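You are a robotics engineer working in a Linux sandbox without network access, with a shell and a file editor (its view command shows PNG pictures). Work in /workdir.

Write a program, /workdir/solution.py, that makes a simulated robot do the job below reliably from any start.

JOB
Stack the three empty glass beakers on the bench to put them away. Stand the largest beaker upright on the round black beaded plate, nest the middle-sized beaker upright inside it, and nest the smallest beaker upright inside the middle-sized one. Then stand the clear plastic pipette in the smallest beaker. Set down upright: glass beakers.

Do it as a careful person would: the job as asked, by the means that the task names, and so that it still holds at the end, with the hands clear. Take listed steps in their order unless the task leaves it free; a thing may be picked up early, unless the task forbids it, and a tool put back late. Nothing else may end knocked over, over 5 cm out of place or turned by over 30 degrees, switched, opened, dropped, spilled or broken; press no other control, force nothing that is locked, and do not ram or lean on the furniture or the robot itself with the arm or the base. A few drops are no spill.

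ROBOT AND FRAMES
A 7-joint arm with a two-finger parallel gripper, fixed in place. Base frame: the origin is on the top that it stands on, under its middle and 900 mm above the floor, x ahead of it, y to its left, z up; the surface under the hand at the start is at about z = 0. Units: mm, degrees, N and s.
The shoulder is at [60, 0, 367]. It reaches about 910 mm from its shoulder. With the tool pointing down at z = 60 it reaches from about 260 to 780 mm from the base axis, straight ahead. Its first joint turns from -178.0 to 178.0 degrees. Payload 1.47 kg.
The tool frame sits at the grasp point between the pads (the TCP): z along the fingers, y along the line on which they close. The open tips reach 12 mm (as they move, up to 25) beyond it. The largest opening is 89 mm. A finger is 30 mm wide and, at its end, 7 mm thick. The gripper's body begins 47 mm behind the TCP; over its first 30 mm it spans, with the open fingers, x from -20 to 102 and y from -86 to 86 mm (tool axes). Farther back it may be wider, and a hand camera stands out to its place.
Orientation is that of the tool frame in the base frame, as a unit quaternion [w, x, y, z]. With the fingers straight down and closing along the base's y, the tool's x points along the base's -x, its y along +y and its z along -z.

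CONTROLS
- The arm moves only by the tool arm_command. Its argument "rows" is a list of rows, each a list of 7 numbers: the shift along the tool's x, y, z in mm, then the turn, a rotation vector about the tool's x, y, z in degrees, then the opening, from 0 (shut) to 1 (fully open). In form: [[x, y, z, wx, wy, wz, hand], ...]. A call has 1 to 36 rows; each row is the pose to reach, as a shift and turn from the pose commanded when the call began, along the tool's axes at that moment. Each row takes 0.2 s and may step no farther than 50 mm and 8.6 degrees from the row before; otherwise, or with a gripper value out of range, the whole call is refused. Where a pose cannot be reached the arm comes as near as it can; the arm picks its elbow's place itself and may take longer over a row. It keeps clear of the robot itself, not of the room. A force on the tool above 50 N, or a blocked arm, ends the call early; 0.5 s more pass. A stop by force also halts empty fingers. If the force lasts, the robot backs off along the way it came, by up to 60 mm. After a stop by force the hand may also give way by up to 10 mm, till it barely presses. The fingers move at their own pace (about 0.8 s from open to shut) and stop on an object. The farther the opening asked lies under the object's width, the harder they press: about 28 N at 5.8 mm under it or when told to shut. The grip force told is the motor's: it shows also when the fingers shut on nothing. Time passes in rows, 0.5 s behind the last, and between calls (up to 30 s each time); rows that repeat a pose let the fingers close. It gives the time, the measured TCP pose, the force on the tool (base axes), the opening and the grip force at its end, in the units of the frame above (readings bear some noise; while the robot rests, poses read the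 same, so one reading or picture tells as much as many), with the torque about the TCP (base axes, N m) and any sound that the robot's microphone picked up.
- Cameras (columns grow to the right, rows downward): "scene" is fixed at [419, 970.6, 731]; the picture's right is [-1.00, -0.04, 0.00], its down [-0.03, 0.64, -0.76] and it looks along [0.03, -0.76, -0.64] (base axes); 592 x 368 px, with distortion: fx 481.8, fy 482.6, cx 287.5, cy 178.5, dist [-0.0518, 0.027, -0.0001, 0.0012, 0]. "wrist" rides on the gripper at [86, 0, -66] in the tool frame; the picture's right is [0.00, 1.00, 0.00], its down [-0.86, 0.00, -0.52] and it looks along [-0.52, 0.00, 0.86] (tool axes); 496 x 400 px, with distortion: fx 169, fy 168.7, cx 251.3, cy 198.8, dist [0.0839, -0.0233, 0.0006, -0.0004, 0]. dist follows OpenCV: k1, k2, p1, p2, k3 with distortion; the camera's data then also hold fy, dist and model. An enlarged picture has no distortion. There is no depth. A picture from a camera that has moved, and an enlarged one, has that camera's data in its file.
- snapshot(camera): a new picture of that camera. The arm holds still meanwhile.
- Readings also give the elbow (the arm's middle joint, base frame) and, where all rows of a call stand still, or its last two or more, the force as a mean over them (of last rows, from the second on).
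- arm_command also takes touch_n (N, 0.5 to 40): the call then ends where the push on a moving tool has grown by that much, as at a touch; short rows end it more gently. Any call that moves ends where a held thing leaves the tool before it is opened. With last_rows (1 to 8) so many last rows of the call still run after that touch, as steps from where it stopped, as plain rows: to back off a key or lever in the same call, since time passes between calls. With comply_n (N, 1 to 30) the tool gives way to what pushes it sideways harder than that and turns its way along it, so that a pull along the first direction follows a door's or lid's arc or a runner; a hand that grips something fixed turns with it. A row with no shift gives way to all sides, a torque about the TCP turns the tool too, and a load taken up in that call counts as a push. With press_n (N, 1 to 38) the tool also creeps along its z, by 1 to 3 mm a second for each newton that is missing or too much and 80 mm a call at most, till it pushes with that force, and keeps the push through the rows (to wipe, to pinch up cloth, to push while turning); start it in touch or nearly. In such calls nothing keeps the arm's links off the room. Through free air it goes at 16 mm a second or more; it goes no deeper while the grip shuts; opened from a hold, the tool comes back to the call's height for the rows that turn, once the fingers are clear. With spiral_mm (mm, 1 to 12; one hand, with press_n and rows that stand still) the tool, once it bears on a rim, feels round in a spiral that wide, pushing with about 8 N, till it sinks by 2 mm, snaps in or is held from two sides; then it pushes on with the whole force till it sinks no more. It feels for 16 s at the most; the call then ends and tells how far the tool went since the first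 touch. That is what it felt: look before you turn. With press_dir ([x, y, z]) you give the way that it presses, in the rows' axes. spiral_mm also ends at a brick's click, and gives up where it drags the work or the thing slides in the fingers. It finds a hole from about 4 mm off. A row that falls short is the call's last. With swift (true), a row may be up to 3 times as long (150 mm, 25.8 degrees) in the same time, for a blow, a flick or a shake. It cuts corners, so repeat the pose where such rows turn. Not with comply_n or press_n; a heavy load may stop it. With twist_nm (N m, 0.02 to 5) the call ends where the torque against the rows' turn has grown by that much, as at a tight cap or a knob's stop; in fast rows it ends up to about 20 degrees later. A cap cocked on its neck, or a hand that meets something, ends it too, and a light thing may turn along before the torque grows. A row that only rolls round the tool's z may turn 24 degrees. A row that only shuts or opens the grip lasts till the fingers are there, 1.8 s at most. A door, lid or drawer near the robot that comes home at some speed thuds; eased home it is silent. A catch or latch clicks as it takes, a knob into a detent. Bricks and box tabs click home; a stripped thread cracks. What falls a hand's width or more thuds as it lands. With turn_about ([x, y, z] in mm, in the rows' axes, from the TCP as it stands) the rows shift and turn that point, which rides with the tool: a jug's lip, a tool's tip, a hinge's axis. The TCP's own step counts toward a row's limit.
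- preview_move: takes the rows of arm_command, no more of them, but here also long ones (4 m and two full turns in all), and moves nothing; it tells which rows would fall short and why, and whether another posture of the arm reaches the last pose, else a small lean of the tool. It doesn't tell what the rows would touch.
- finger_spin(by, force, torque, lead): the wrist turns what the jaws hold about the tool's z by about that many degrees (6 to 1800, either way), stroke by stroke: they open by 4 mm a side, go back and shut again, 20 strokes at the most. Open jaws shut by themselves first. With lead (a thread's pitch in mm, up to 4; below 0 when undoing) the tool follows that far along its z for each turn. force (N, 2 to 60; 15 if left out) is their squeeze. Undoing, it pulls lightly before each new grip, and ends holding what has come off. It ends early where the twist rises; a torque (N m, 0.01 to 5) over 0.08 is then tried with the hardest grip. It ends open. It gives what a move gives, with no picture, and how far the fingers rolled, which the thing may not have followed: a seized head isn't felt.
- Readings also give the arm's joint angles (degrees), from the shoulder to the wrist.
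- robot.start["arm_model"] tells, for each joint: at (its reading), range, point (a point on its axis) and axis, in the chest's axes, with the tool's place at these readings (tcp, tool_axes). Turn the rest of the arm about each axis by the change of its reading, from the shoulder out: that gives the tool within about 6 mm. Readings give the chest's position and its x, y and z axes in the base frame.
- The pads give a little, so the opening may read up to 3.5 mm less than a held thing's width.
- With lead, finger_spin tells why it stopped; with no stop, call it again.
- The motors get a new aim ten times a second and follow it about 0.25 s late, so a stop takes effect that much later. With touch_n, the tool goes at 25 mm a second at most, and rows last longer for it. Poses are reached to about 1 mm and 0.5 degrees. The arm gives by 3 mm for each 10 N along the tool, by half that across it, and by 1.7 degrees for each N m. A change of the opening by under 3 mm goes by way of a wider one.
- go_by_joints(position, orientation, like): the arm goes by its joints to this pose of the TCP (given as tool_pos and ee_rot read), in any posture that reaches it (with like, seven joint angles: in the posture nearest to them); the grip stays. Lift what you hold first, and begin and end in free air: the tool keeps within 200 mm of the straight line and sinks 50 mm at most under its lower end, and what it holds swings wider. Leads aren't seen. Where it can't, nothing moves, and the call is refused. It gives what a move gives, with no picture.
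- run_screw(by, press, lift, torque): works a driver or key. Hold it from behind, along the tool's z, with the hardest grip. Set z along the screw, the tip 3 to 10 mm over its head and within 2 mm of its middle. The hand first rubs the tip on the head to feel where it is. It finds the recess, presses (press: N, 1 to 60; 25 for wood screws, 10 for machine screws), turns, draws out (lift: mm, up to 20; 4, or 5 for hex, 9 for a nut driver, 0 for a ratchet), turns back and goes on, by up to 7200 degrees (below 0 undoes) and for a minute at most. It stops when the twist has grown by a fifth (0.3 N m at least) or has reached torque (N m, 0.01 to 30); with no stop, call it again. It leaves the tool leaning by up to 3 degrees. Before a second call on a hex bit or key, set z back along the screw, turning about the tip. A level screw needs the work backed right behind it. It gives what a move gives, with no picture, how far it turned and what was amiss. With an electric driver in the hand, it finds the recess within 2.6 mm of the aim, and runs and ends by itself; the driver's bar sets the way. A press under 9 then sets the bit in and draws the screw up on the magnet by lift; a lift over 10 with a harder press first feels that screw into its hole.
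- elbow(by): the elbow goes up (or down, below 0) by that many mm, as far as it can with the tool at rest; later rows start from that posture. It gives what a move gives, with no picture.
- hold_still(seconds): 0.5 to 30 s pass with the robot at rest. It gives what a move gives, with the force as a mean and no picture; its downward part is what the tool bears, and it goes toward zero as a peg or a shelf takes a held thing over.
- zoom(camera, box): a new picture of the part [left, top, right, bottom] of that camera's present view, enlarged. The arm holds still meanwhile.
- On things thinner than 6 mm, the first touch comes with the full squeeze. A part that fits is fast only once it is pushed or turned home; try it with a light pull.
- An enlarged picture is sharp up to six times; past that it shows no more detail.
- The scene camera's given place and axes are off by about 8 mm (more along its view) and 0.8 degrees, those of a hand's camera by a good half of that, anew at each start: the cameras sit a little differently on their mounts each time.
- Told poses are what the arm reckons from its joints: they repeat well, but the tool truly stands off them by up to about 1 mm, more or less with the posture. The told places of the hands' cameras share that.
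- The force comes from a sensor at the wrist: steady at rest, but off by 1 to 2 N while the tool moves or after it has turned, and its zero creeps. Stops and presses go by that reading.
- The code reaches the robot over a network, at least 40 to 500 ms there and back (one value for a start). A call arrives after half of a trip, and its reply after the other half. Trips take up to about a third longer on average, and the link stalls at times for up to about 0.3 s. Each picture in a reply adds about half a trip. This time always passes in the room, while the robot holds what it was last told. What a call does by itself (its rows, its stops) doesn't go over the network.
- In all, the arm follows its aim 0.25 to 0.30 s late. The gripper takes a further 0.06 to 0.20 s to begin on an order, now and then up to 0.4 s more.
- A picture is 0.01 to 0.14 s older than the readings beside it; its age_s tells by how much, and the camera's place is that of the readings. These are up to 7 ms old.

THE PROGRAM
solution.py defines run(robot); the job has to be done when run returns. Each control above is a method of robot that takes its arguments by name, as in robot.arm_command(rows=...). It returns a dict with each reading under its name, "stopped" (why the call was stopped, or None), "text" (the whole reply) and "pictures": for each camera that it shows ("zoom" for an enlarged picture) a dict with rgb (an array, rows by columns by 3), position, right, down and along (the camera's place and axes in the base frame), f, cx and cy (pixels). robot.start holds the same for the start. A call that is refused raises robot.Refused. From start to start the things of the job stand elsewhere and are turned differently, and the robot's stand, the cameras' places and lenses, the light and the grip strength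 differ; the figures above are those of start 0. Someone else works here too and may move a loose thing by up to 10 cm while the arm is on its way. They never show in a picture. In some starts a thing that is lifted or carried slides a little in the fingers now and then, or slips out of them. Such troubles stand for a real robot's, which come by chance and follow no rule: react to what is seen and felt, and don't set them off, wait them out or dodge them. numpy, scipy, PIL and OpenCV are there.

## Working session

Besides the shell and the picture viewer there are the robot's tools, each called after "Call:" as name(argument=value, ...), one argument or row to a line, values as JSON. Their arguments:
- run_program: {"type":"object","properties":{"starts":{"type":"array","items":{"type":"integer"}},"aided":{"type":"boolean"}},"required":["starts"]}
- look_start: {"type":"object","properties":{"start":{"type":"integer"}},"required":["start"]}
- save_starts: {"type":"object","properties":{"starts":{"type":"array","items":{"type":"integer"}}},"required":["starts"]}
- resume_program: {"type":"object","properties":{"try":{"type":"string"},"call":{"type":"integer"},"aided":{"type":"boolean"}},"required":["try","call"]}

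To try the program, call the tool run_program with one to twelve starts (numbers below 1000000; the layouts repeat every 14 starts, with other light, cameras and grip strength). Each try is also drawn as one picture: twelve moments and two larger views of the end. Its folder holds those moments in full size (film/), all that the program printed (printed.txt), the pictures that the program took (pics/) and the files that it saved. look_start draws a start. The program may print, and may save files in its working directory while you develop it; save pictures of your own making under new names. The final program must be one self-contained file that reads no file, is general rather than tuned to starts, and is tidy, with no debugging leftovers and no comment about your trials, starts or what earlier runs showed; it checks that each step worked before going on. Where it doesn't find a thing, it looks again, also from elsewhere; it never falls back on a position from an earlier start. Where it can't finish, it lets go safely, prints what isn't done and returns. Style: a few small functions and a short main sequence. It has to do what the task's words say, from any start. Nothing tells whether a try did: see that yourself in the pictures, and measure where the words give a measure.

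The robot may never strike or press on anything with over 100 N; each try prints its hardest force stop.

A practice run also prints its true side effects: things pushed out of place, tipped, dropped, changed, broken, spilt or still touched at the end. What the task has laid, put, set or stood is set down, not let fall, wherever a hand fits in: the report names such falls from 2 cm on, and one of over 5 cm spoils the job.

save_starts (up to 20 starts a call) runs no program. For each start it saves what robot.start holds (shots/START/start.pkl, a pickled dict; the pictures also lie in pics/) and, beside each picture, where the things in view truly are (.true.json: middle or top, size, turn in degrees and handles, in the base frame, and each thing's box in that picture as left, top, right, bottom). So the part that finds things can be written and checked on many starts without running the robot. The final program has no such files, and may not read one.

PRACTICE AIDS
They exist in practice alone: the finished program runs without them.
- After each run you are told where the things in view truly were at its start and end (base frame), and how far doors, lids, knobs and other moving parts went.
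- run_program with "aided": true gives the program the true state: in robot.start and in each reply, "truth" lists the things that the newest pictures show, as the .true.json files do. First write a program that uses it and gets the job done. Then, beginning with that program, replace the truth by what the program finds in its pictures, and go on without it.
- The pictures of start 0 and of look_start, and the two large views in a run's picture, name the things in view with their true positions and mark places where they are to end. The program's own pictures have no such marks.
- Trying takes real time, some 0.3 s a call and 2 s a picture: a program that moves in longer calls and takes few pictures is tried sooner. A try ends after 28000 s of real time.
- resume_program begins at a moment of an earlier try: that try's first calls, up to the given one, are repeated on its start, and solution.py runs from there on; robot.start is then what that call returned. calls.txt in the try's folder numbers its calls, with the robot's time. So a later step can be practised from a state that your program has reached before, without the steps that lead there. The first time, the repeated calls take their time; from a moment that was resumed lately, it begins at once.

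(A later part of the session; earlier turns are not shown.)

```bash
cd /workdir && cat src/c_arm.py src/d_bench.py
```

```text
# ---------------------------------------------------------------- the arm

class Arm:
    def __init__(self, robot):
        self.robot = robot
        self.note(robot.start)
        self.opening = OPEN
        self.load = None      # the thing in the hand
        self.slack = OPEN     # the opening that lets go of it
        self.origin = None    # the tool's pose when it took hold
        self.bumps = []       # the tool frames in which moves have failed
        self.fix = np.zeros(6)
        self.camera = camera = robot.start['pictures']['wrist']
        self.eye = self.rot.inv().apply(np.array(camera['position']) - self.pos)
        self.gaze = self.rot.inv().apply([camera['right'], camera['down'], camera['along']]).T

    def note(self, reply):
        self.pos = np.array(reply['tool_pos'], float)
        self.rot = Rotation.from_quat(np.roll(reply['ee_rot'], -1))
        self.width, self.angles = reply['width'], reply['joint angles']
        return reply

    def forward(self, angles):
        """The places of the joints and of the tool, and the tool's axes, at these joint angles."""
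        model = self.robot.start['arm_model']
        points, axes = np.array([*model['point'], model['tcp']]), np.array(model['tool_axes']).T
        for k in reversed(range(7)):
            turn = cv2.Rodrigues(np.radians(angles[k] - model['at'][k]) * np.array(model['axis'][k]))[0]
            points[k:], axes = points[k] + (points[k:] - points[k]) @ turn.T, turn @ axes
        return points + self.robot.start['chest position'], axes

    def joints(self, pos, rot):
        """Joint angles that reach the pose with the elbow up and the wrist unflipped, or None."""
        low, high = np.array(self.robot.start['arm_model']['range']).T + [[4], [-4]]
        low[3], wanted = 24, rot.as_matrix()

        def error(angles):
            points, axes = self.forward(angles)
            return np.r_[points[-1] - pos, 200 * (axes - wanted).ravel(), 0.02 * angles[2], 0.005 * angles[4]]

        guess = [heading(pos), 20, 0, 100, 0, 50, wrap(heading(pos) - facing_and_lean(rot)[0])]
        fit = least_squares(error, np.clip(guess, low, high), bounds=(low, high), max_nfev=40)
        return fit.x if np.linalg.norm(fit.fun[:12]) < 1 else None

    def forearm(self, angles):
        """Points that fill the wrist's end of the forearm, in the tool frame."""
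        points, axes = self.forward(angles)
        ball = 52 * Rotation.create_group('I').apply(UP)
        return (np.vstack([p + ball for p in np.linspace(points[4], points[3], 12)[:6]]) - points[-1]) @ axes

    def move(self, pos, rot=None, step=35, touch=None, within=12):
        """Go straight to a pose, or until a push of `touch` N. It is a setback not to get `within` so far."""
        shift = self.rot.inv().apply(pos - self.pos)
        turn = (self.rot.inv() * (self.rot if rot is None else rot)).as_rotvec(degrees=True)
        count = min(36, 1 + int(max(np.linalg.norm(shift) / step, np.linalg.norm(turn) / 7)))
        rows = [[*(k * np.r_[shift, turn] / count).tolist(), self.opening / OPEN] for k in range(1, count + 1)]
        guard = {'touch_n': touch} if touch else {}
        stopped = self.note(self.robot.arm_command(rows=rows, **guard))['stopped']
        self.check_load()
        if np.linalg.norm(pos - self.pos) > within:
            self.bumps.append(self.rot)
            raise Setback('the hand met something' if stopped else 'the hand fell short')

    def swing(self, pos, rot):
        """Take the empty hand to a pose high over the bench, in the arm's natural posture."""
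        if self.pos[2] < HIGH - 10:
            self.move(at_height(self.pos, HIGH), within=130)
        like = self.joints(pos, rot)
        if like is None:
            raise Setback('a place is out of reach')
        try:
            self.note(self.robot.go_by_joints(position=pos.tolist(), like=like.tolist(),
                                              orientation=np.roll(rot.as_quat(), 1).tolist()))
        except self.robot.Refused:
            self.move(pos, rot)

    def grip(self, opening):
        self.opening = float(opening)
        self.note(self.robot.arm_command(rows=[[0, 0, 0, 0, 0, 0, self.opening / OPEN]] * 2))

    def take_hold(self, thing, opening):
        self.slack, self.origin = self.opening, (self.pos, self.rot)
        self.grip(opening)
        self.load = thing
        self.check_load()

    def in_hand(self, points):
        """Points of the load, given where it was picked up, in the tool frame."""
        pos, rot = self.origin
        return rot.inv().apply(points - pos)

    def let_go(self):
        """Release the load, and note where it is now."""
        thing, self.load = self.load, None
        thing.spot = at_height(self.pos + self.rot.apply(self.in_hand(thing.spot)), 0)
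        thing.turn += facing_and_lean(self.rot)[0] - facing_and_lean(self.origin[1])[0]
        self.grip(self.slack)

    def check_load(self):
        """A held thing keeps the fingers from reaching the opening asked."""
        if self.load and abs(self.width - self.opening) < 0.7:
            name = self.load.name
            self.let_go()
            raise Setback(f'the {name} is not in the hand')

    def withdraw(self):
        """Leave the way the hand came in, as far as the joints allow."""
        for point in way_in(self.pos, self.rot)[-2::-1]:
            if point[2] < HIGH + 1:
                self.move(point, step=20, within=np.inf)

    def picture(self, corners):
        """An enlarged view of the part of the hand camera's picture that holds these pixels."""
        size = np.array(self.camera['rgb'].shape[1::-1])
        low = np.clip(np.min(corners, 0), 0, size - 40)
        high = np.clip(np.max(corners, 0), low + 40, size)
        reply = self.robot.zoom(camera='wrist', box=np.r_[low, high].tolist())
        hidden = [self.pos + self.rot.apply(part) for part in fingers(self.width)]
        return View(reply['pictures']['zoom'], self.fix, hidden)

    def settle(self):
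        self.note(self.robot.hold_still(seconds=0.5))

    def look(self, middle, half, plane=LEVEL):
        """A view of a square round a point."""
        self.settle()
        square = middle + plane.apply(half * np.array([toward(a) for a in range(0, 360, 30)]))
        rays = (self.rot.inv().apply(square - self.pos) - self.eye) @ self.gaze
        pixels = self.camera['f'] * rays[:, :2] / np.maximum(rays[:, 2:], 1)
        return self.picture(1.04 * pixels + [self.camera['cx'], self.camera['cy']])


def way_in(goal, rot):
    """Waypoints from high over the bench to a goal: down, along the fingers, and down again."""
    over, back = goal + 25 * UP, rot.apply([0, 0, -1])
    entry = over + 120 * back
    return [at_height(entry, max(HIGH, entry[2])), entry, over + 45 * back, over, goal]


# ---------------------------------------------------------------- the bench

def crowding(obstacles, shape, path, rots):
    """The risk that a shape, in the tool frame, meets an obstacle on a path: under 1 if it keeps well clear."""
    poses = [(a + (b - a) * k, rot) for a, b in zip(path, path[1:]) for rot in rots
             for k in np.linspace(0, 1, 2 + int(np.linalg.norm(b - a) / 20))]
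    points = np.vstack([pos + rot.apply(shape) for pos, rot in poses])
    return np.exp(-obstacles.query(points, distance_upper_bound=35)[0] / 4).sum()


class Bench:
    """What is known of the bench: where its top is, what stands on it, where the job's things are."""
    SPAN, VOXEL = 1080, 6

    def __init__(self, arm, things, middle):
        self.arm, self.things, self.guesses = arm, things, {}
        self.middles = cycle(middle + np.array([0, -12, 12]))

    def photograph(self, distance, angle, z, lean, details=(), turn=0):
        self.arm.swing(polar(distance, angle, z), tool_frame(angle + turn, lean))
        self.arm.settle()
        self.wide.append(self.arm.picture([(70, 10), (430, 300)]))
        self.sharp += [self.arm.picture([(x, y), (x + 190, y + 150)]) for x, y in details]

    def spread(self, middle, distance):
        """Three headings that share out the bench's top at that distance."""
        on_top = [angle for angle in middle + np.arange(-60, 61, 2) if self.value(self.top, polar(distance, angle))]
        return np.quantile(on_top, (0.2, 0.5, 0.8)) if on_top else []

    def survey(self):
        """Photograph the bench, each time from other places; map it and take a first guess at each thing."""
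        self.sharp, self.wide, middle = [], [], next(self.middles)
        tiles = [(x, y) for x in (68, 238) for y in (0, 130)]
        self.arm.grip(OPEN)
        for angle in (middle + 35, middle, middle - 35):
            self.photograph(380, angle, 500, 30)
        self.chart()
        near, far = self.spread(middle, 500), self.spread(middle, 760)
        for angle in far:
            self.photograph(640, angle, 480, 30)
        for angle in far[::-1]:
            self.photograph(640, angle, 320, 20, tiles)
        for angle in near:
            self.photograph(400, angle, 320, 0, tiles)
        for turn in (-90, 0, 90):
            self.photograph(450, middle, 260, 0, [(150, 60)], turn)
        self.arm.fix = calibrate(self.sharp)
        for view in self.wide:
            view.correct(self.arm.fix)
        self.chart()
        self.guesses = {thing: self.propose(thing, polar(450, middle), 600) for thing in self.things}

    def value(self, chart, points):
        cells = np.clip(np.round((points[..., :2] + self.SPAN) / self.VOXEL), 0, len(chart) - 1).astype(int)
        return chart[cells[..., 1], cells[..., 0]]

    def layer(self, images, z):
        """The sum of the wide views' images, laid on the level plane at a height."""
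        return sum(np.multiply(*view.flatten(np.float32(image), z * UP, self.SPAN, self.VOXEL))
                   for view, image in zip(self.wide, images))

    def chart(self):
        """Map the bare wood and the clutter: what hides bare wood in two views and is seen through in none."""
        tints = [np.uint8(np.clip(200 * warmth(view.rgb) + 60, 0, 255)) for view in self.wide]
        limit = cv2.threshold(np.concatenate([t.ravel() for t in tints]), 0, 1, cv2.THRESH_OTSU)[0]
        woods = [cv2.medianBlur(np.uint8(tint > limit), 5) for tint in tints]
        hits, looks = self.layer(woods, 0), self.layer(map(np.ones_like, woods), 0)
        agreed = cv2.erode(np.uint8(hits > np.maximum(1.5, 0.75 * looks)), np.ones((5, 5)))
        patches = cv2.findContours(agreed, cv2.RETR_EXTERNAL, cv2.CHAIN_APPROX_SIMPLE)[0]
        self.top = cv2.fillConvexPoly(0 * agreed, cv2.convexHull(max(patches, key=cv2.contourArea)), 1)
        self.top = cv2.dilate(self.top, np.ones((5, 5)))
        bare = cv2.erode(self.top & (hits > 0.5), np.ones((3, 3)))
        self.elbow_room = self.VOXEL * cv2.distanceTransform(bare, cv2.DIST_L2, 5)
        votes = []
        for view, wood in zip(self.wide, woods):
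            behind = view.on_bench(np.argwhere(wood < 2)[:, ::-1]).reshape(*wood.shape, 3)
            votes.append(np.where(cv2.erode(wood, np.ones((3, 3))), -100.0, self.value(self.elbow_room, behind) > 0))
        heights = np.arange(0, HIGH - 60, self.VOXEL)
        needed = [np.maximum(1.5, 0.3 * self.layer(map(np.ones_like, woods), z)) for z in heights]
        level, row, column = np.nonzero(np.array([self.layer(votes, z) * self.top for z in heights]) > needed)
        self.clutter = np.c_[column * self.VOXEL - self.SPAN, row * self.VOXEL - self.SPAN, heights[level]]

    def may_stand(self, thing, place):
        """Round things that are not beakers give themselves away by hiding the wood under them."""
        on_wood = self.value(self.elbow_room, place) > 0 or place[2] > thing.level + 1
        return self.value(self.top, place) and (on_wood or not isinstance(thing, Beaker))

    def propose(self, thing, middle, reach):
        """The likeliest places of a thing in the survey. The first is taken off the clutter."""
        fits = matches(self.sharp, thing, at_height(middle, thing.level), reach, 3.3 * thing.cell, thing.turns)
        guesses = [(at_height(place, 0), turn) for _, place, turn in islice(fits, 20) if self.may_stand(thing, place)]
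        if guesses and not thing.seen:
            thing.spot, thing.turn = guesses[0]
        if thing.spot is not None:
            own = cKDTree(thing.spot + thing.shape()).query(self.clutter, distance_upper_bound=25)[0] < 25
            self.clutter = self.clutter[~own]
        return guesses[:3]

    def obstacles(self, *spared):
        shapes = [t.spot + t.shape() for t in self.things if t.spot is not None and t not in spared]
        return cKDTree(np.vstack([self.clutter, *shapes]))

    def plan(self, spot, options, width, *spared):
        """Of the (offset, tool frame, drawback) options at a spot, the best one in reach, and its risk."""
        arm, obstacles, hand = self.arm, self.obstacles(*spared), hand_shape(width)
        ways = [way_in(spot + offset, rot) for offset, rot, _ in options]
        risks = [crowding(obstacles, hand, way, [rot]) for way, (_, rot, _) in zip(ways, options)]
        costs = [risk + drawback + 20 * sum((rot * bump.inv()).magnitude() < 0.2 for bump in arm.bumps)
                 for risk, (_, rot, drawback) in zip(risks, options)]
        least, best = np.inf, (None, None, np.inf)
        for k in np.argsort(costs):
            (offset, rot, _), way = options[k], ways[k]
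            angles = arm.joints(way[-1], rot) if costs[k] < least else None
            if angles is None or arm.joints(way[0], rot) is None:
                continue
            more = crowding(obstacles, arm.forearm(angles), way, [rot])
            if costs[k] + more < least:
                least, best = costs[k] + more, (offset, rot, risks[k] + more)
        return best

    def carry(self, pos, rot):
        """Take the load to a pose, no higher than it takes to pass over what lies between."""
        arm = self.arm
        obstacles = self.obstacles(arm.load)
        shape = np.vstack([hand_shape(arm.width), arm.in_hand(arm.load.spot + arm.load.shape())])
        for z in np.linspace(min(max(arm.pos[2], pos[2]), HIGH), HIGH, 5):
            path = [at_height(arm.pos, z), at_height(pos, z)]
            if crowding(obstacles, shape, path, [arm.rot, rot]) < 1:
                break
        arm.move(path[0], step=25)
        arm.move(path[1], rot, step=25)
        arm.move(pos, rot, step=25)

    def free_spot(self, thing, near):
        """A bare place in easy reach, well away from everything and otherwise near a point."""
        others = self.obstacles(thing)
        spots = [polar(r, heading(near) + a) for r in range(340, 540, 20) for a in range(-50, 51, 2)]
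        return max(spots, key=lambda spot: min(100, self.value(self.elbow_room, spot),
                                               others.query(spot + 50 * UP)[0]) - 0.05 * apart(spot, near))

    def hover(self, point, aside=0):
        """Bring the camera straight over a point, or that far to its left."""
        distance, angle = apart(point, SHOULDER), heading(point)
        rot = tool_frame(angle + (100 if distance < 390 else 0), 0 if distance < 680 else 30)
        pos = at_height(polar(min(distance, 800), angle) - rot.apply(self.arm.eye), HIGH)
        self.arm.swing(pos + aside * toward(angle + 90), rot)

    def sight(self, thing, guess=None):
        """Look closely where the thing is known to be, or at a guess; if it is there, note its exact place."""
        spot, turn = guess or (thing.spot, thing.turn)
        middle, trust = spot + thing.level * UP, 0.5 * (thing.seen and not guess)
        view = self.arm.look(middle, 1.2 * thing.radius + 20)
        score, place, turn = next(matches([view], thing, middle, 15, thing.cell, turn + thing.nearby, trust=trust))
        if score < thing.sure or not self.may_stand(thing, place):
            return False
        thing.spot, thing.turn, thing.seen = place - thing.level * UP, turn, True
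        return True

    def sight_tilted(self, thing, poses, play):
        """Yield the (score, middle, plane) of a long thing in the air, fitted near each (middle, plane)."""
        middles = np.array([middle for middle, _ in poses])
        view = self.arm.look(middles.mean(0), thing.radius + 25, poses[len(poses) // 2][1])
        view.free[:] = 1  # it shows between the fingers as well
        for middle, plane in poses:
            score, middle, turn = next(matches([view], thing, middle, 10, 0.8, np.arange(-play, play + 1, 1.5), plane))
            yield score, middle, plane * Rotation.from_euler('z', turn, degrees=True)

    def glance(self, thing):
        """Look for the thing where it was and, failing that, round there."""
        if self.sight(thing):
            return True
        middle = thing.spot + thing.level * UP
        view = self.arm.look(middle, thing.radius + 140)
        fits = matches([view], thing, middle, 130, 3.3 * thing.cell, thing.turns)
        return any(self.sight(thing, (place - thing.level * UP, turn)) for _, place, turn in islice(fits, 3))

    def places(self, thing):
        """Where to look for a thing: where it was, at the survey's guesses, then at those of a new survey."""
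        if thing.seen:
            yield thing.spot, thing.turn
        thing.seen = False
        yield from self.guesses.get(thing, [])
        self.survey()
        yield from self.guesses[thing]

    def find(self, thing):
        """Find a thing. A likeness at another height does not stay put when seen from a second place."""
        for thing.spot, thing.turn in self.places(thing):
            for aside in (0, 80):
                self.hover(thing.spot, aside)
                if self.glance(thing):
                    self.hover(thing.spot, -40)
                    if self.sight(thing):
                        return
        raise Setback(f'the {thing.name} is nowhere to be seen')
```

```bash
cd /workdir && cat src/e_job.py
```

```text
# ---------------------------------------------------------------- the steps of the job

def grasp(bench, thing, options, slack, hold, tolerable):
    """Close in on a thing the best way, looking again at each stage as it may get moved; grip it and lift it."""
    arm = bench.arm
    offset, rot, risk = bench.plan(thing.spot, options, max(slack, hold), thing)
    if risk > tolerable:
        raise NoWay(f'there is no clear way to the {thing.name}')
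    arm.grip(slack)
    top, entry = way_in(thing.spot + offset, rot)[:2]
    arm.swing(top, rot)
    arm.move(entry, rot, touch=6)
    for stage in (2, 3, 3):
        if not bench.sight(thing):
            raise Setback(f'the {thing.name} has been moved')
        arm.move(way_in(thing.spot + offset, rot)[stage], rot, touch=5, within=4)
    arm.move(thing.spot + offset, rot, touch=4, within=8)
    arm.take_hold(thing, hold)
    over, _, entry = way_in(arm.pos, rot)[3:0:-1]
    arm.move(over, step=8)
    arm.move(entry if abs(facing_and_lean(rot)[1]) > 5 else over + 20 * UP, step=20)


def take_from_outside(bench, beaker, tolerable, stretch=False):
    """To stretch, the hand leans far over and, if need be, grips with the very ends of the fingers."""
    postures = [(lean, 0) for lean in (0, 15, 25, 35)]
    if stretch:
        postures += [(65, 0), *product((45, 55), range(0, 31, 6))]
    out = heading(beaker.spot)
    options = [((beaker.height - 18) * UP - short * toward(out + yaw), tool_frame(out + yaw, lean),
                abs(yaw) / 40 + lean / 20 + 2 * short) for yaw in range(-80, 81, 10) for lean, short in postures]
    grasp(bench, beaker, options, min(OPEN, 2 * beaker.radius + 20), 2 * beaker.radius - 16, tolerable)


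def take_from_within(bench, beaker, tolerable):
    options = [((beaker.height + 2) * UP, tool_frame(heading(beaker.spot) + yaw), abs(yaw) / 50)
               for yaw in range(-100, 101, 25)]
    grasp(bench, beaker, options, 0, beaker.spread, tolerable)
    beaker.spot = at_height(bench.arm.origin[0], 0)  # the fingers have centred it


def take_beaker(bench, beaker):
    """A beaker that cannot be gripped well where it stands is first put in a better place."""
    take = take_from_within if beaker.spread else take_from_outside
    try:
        take(bench, beaker, 8)
    except NoWay:
        take_from_outside(bench, beaker, 100, stretch=True)
        put_aside(bench)
        bench.find(beaker)
        take(bench, beaker, 100)


def plan_place(bench, spot, point, lean, *spared):
    """The offset and tool frame that bring a point of the load to a spot, with the hand across the arm."""
    arm = bench.arm
    now = wrap(facing_and_lean(arm.rot)[0] - heading(arm.pos))
    strain = 0.5 * (arm.angles[5] < 5)  # a wrist that is bent back runs into its stop on a wide turn
    frames = {yaw: tool_frame(heading(spot) + yaw, lean) for yaw in (-95, -70, -45, 45, 70, 95)}
    options = [(-rot.apply(point), rot, abs(yaw - now) / 40 + strain * abs(yaw))
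               for yaw, rot in frames.items() if abs(yaw - now) < 140]
    offset, rot, _ = bench.plan(spot, options, arm.slack, arm.load, *spared)
    if rot is None:
        raise Setback(f'the {arm.load.name} cannot be brought to its place')
    return offset, rot


def over_free_spot(bench):
    """Bring the load, turned as it was picked up, 30 mm over a free part of the bench near the plate."""
    arm = bench.arm
    spot = bench.free_spot(arm.load, bench.things[0].spot)
    offset, rot = plan_place(bench, spot, arm.in_hand(arm.load.spot), facing_and_lean(arm.origin[1])[1])
    bench.carry(spot + offset + 30 * UP, rot)


def put_aside(bench):
    arm = bench.arm
    over_free_spot(bench)
    arm.move(arm.pos - 42 * UP, touch=3, within=np.inf)
    arm.let_go()
    arm.withdraw()


def follow(stack, look):
    """Look at the outermost thing of the stack; if that has been moved, so has all of it."""
    guide = stack[:2][-1]
    before, seen = guide.spot, look(guide)
    if apart(guide.spot, before) > 2:
        for thing in set(stack) - {guide}:
            thing.spot = thing.spot + guide.spot - before
    return seen


def line_up(bench, stack, offset, rot):
    """Bring the hand to an offset from the last thing of the stack, even if that gets moved."""
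    arm, base = bench.arm, stack[-1]
    for _ in range(3):
        bench.carry(base.spot + offset + 45 * UP, rot)
        if follow(stack, bench.sight):
            arm.move(base.spot + offset, rot, step=20)
            if follow(stack, bench.sight):
                return
        arm.move(at_height(arm.pos, max(HIGH, arm.pos[2])), step=25)
        if not follow(stack, bench.glance):
            break
    raise Setback(f'the {base.name} is not where it was')


def nest(bench, beaker, stack):
    """Stand a beaker on or in the last thing of the stack."""
    arm, base = bench.arm, stack[-1]
    take_beaker(bench, beaker)
    offset, rot = plan_place(bench, base.spot, arm.in_hand(beaker.spot), facing_and_lean(arm.origin[1])[1], *stack)
    brim = max(thing.spot[2] + thing.height for thing in stack) - base.spot[2]
    line_up(bench, stack, offset + (brim + 20) * UP, rot)
    for nudge in (0, *(2 * toward(angle) for angle in (0, 180, 90, 270))):
        foot = base.spot + offset + nudge
        arm.move(foot + (brim + 20) * UP, rot, step=15)
        arm.move(foot + (base.floor - 8) * UP, rot, touch=3, within=np.inf)
        if arm.pos[2] - foot[2] < 45:  # down, allowing for a slide in the fingers; a rim would stop it higher
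            return arm.let_go()
    raise Setback(f'the {beaker.name} catches on the {base.name}')


def is_nested(bench, beaker, stack):
    """Whether the beaker's mouth is seen where it is when the beaker stands on the floor of the one before."""
    base = stack[-1]
    for aside in (0, 30, -30):
        bench.hover(base.spot, aside)
        follow(stack, bench.glance)
        mouth = Mouth(beaker.name, beaker.radius, beaker.height, base.spot + base.floor * UP)
        if bench.sight(mouth):
            beaker.spot, beaker.turn = mouth.spot, mouth.turn
            return True
    return False


def take_pipette(bench, pipette):
    """Grip the bulb with the hand leaning toward the tip, so that it can be stood up by a small turn."""
    options = [(59 * toward(pipette.turn) + 27 * UP, tool_frame(pipette.turn + 180 + yaw, 30), 3 * abs(yaw))
               for yaw in (0, -8, 8, -16, 16)]
    grasp(bench, pipette, options, 28, 0, 200)


def pipette_in_hand(bench, pipette):
    """The pipette's tip and the way it points, in the tool frame, as seen against bare wood."""
    arm = bench.arm
    over_free_spot(bench)
    pivot = arm.pos + arm.rot.apply(arm.in_hand(pipette.spot + 55 * toward(pipette.turn) + 6 * UP) * [1, 0, 1])
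    tilts = np.arange(-20, 21, 2)
    planes = [arm.rot * Rotation.from_euler('y', 148 + tilt, degrees=True) for tilt in tilts]
    fits = list(bench.sight_tilted(pipette, [(pivot - p.apply([55, 0, 0]), p) for p in planes], 3))
    score, middle, plane = fits[np.argmax([fit[0] for fit in fits] - 0.005 * np.abs(tilts))]
    if score < 0.5:
        raise Setback(f'the {pipette.name} is askew in the hand')
    way = plane.apply([-1, 0, 0])
    return arm.rot.inv().apply([middle + pipette.radius * way - arm.pos, way])


def stand(bench, pipette, stack, slant=19):
    """Slide the pipette into the last beaker, tip first, slanting toward the side where it will rest."""
    arm, base = bench.arm, stack[-1]
    take_pipette(bench, pipette)
    tip, way = pipette_in_hand(bench, pipette)
    offset, rot = plan_place(bench, base.spot + 7 * UP, tip, slant - np.degrees(np.arctan2(way[0], way[2])), *stack)
    ahead = toward(facing_and_lean(rot)[0])
    line_up(bench, stack, offset + 60 * ahead + 110 * UP, rot)
    for across, height in ((-6, 100), (-6, 50), (8, 7)):
        arm.move(base.spot + offset + across * ahead + height * UP, rot, touch=3)
    arm.let_go()
    arm.move(arm.pos - rot.apply(60 * UP), step=12)


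def is_standing(bench, pipette, stack):
    """Whether the pipette is seen leaning in the last beaker, to whichever side."""
    base = stack[-1]
    poses = [(base.spot + 73 * UP + 16 * toward(side), Rotation.from_euler('ZY', [side, -63], degrees=True))
             for side in range(0, 360, 15)]
    for aside in (0, 130, -130):
        bench.hover(base.spot, aside)
        if any(score > 0.36 for score, _, _ in bench.sight_tilted(pipette, poses, 12)):
            return True
    return False


def recover(bench):
    """After a setback: put down what is in the hand and get clear."""
    arm = bench.arm
    if arm.load:
        arm.move(arm.pos + 30 * UP, step=15)
        put_aside(bench)
    else:
        arm.withdraw()


def achieve(bench, thing, stack):
    """Add a thing to the stack, trying again if need be, until a look shows that it is there."""
    step, check = (stand, is_standing) if isinstance(thing, Pipette) else (nest, is_nested)
    for attempts_left in range(6, -1, -1):
        try:
            recover(bench)
            if thing.seen and apart(thing.spot, stack[0].spot) < stack[0].radius and check(bench, thing, stack):
                return
            if attempts_left:
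                bench.find(thing)
                step(bench, thing, stack)
        except (Setback, bench.arm.robot.Refused) as trouble:
            print(f'Setback: {trouble}.')
    raise Setback(f'the {thing.name} could not be put in its place')


def first_heading(robot, plate):
    """The direction of the plate, roughly, from the pictures at hand."""
    views = [View(picture) for picture in robot.start['pictures'].values()]
    fits = [next(matches([view], plate, plate.level * UP, 900, 5, plate.turns)) for view in views]
    return heading(max(fits, key=lambda fit: fit[0])[1])


def run(robot):
    plate = Plate('plate', 62.5, 21)
    large = Beaker('large beaker', 36.2, 95, floor=4)
    middle = Beaker('middle-sized beaker', 27.2, 73, floor=5, spread=20)
    small = Beaker('small beaker', 23.2, 60, floor=4, spread=12)
    pipette = Pipette('pipette', 78, 13)
    things = [plate, large, middle, small, pipette]
    bench = Bench(Arm(robot), things, first_heading(robot, plate))
    stack = [plate]
    try:
        bench.find(plate)
        for thing in things[1:]:
            achieve(bench, thing, stack)
            stack.append(thing)
        print('The beakers are nested on the plate and the pipette stands in the smallest.')
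    except (Setback, robot.Refused) as trouble:
        print(f'Stopped: {trouble}. Not in place:', ', '.join(thing.name for thing in things[len(stack):]))
        with suppress(Setback, robot.Refused):
            recover(bench)
```

```bash
cd /workdir && awk 'length>120{print FILENAME": "FNR": "length}' solution.py; grep -n -i -E "truth|open\(|pickle|debug|start [0-9]" solution.py; cp solution.py solution_final_a.py; md5sum solution.py
```

```text
23d79b2bfb80367f6760d4d272808b61  solution.py
```

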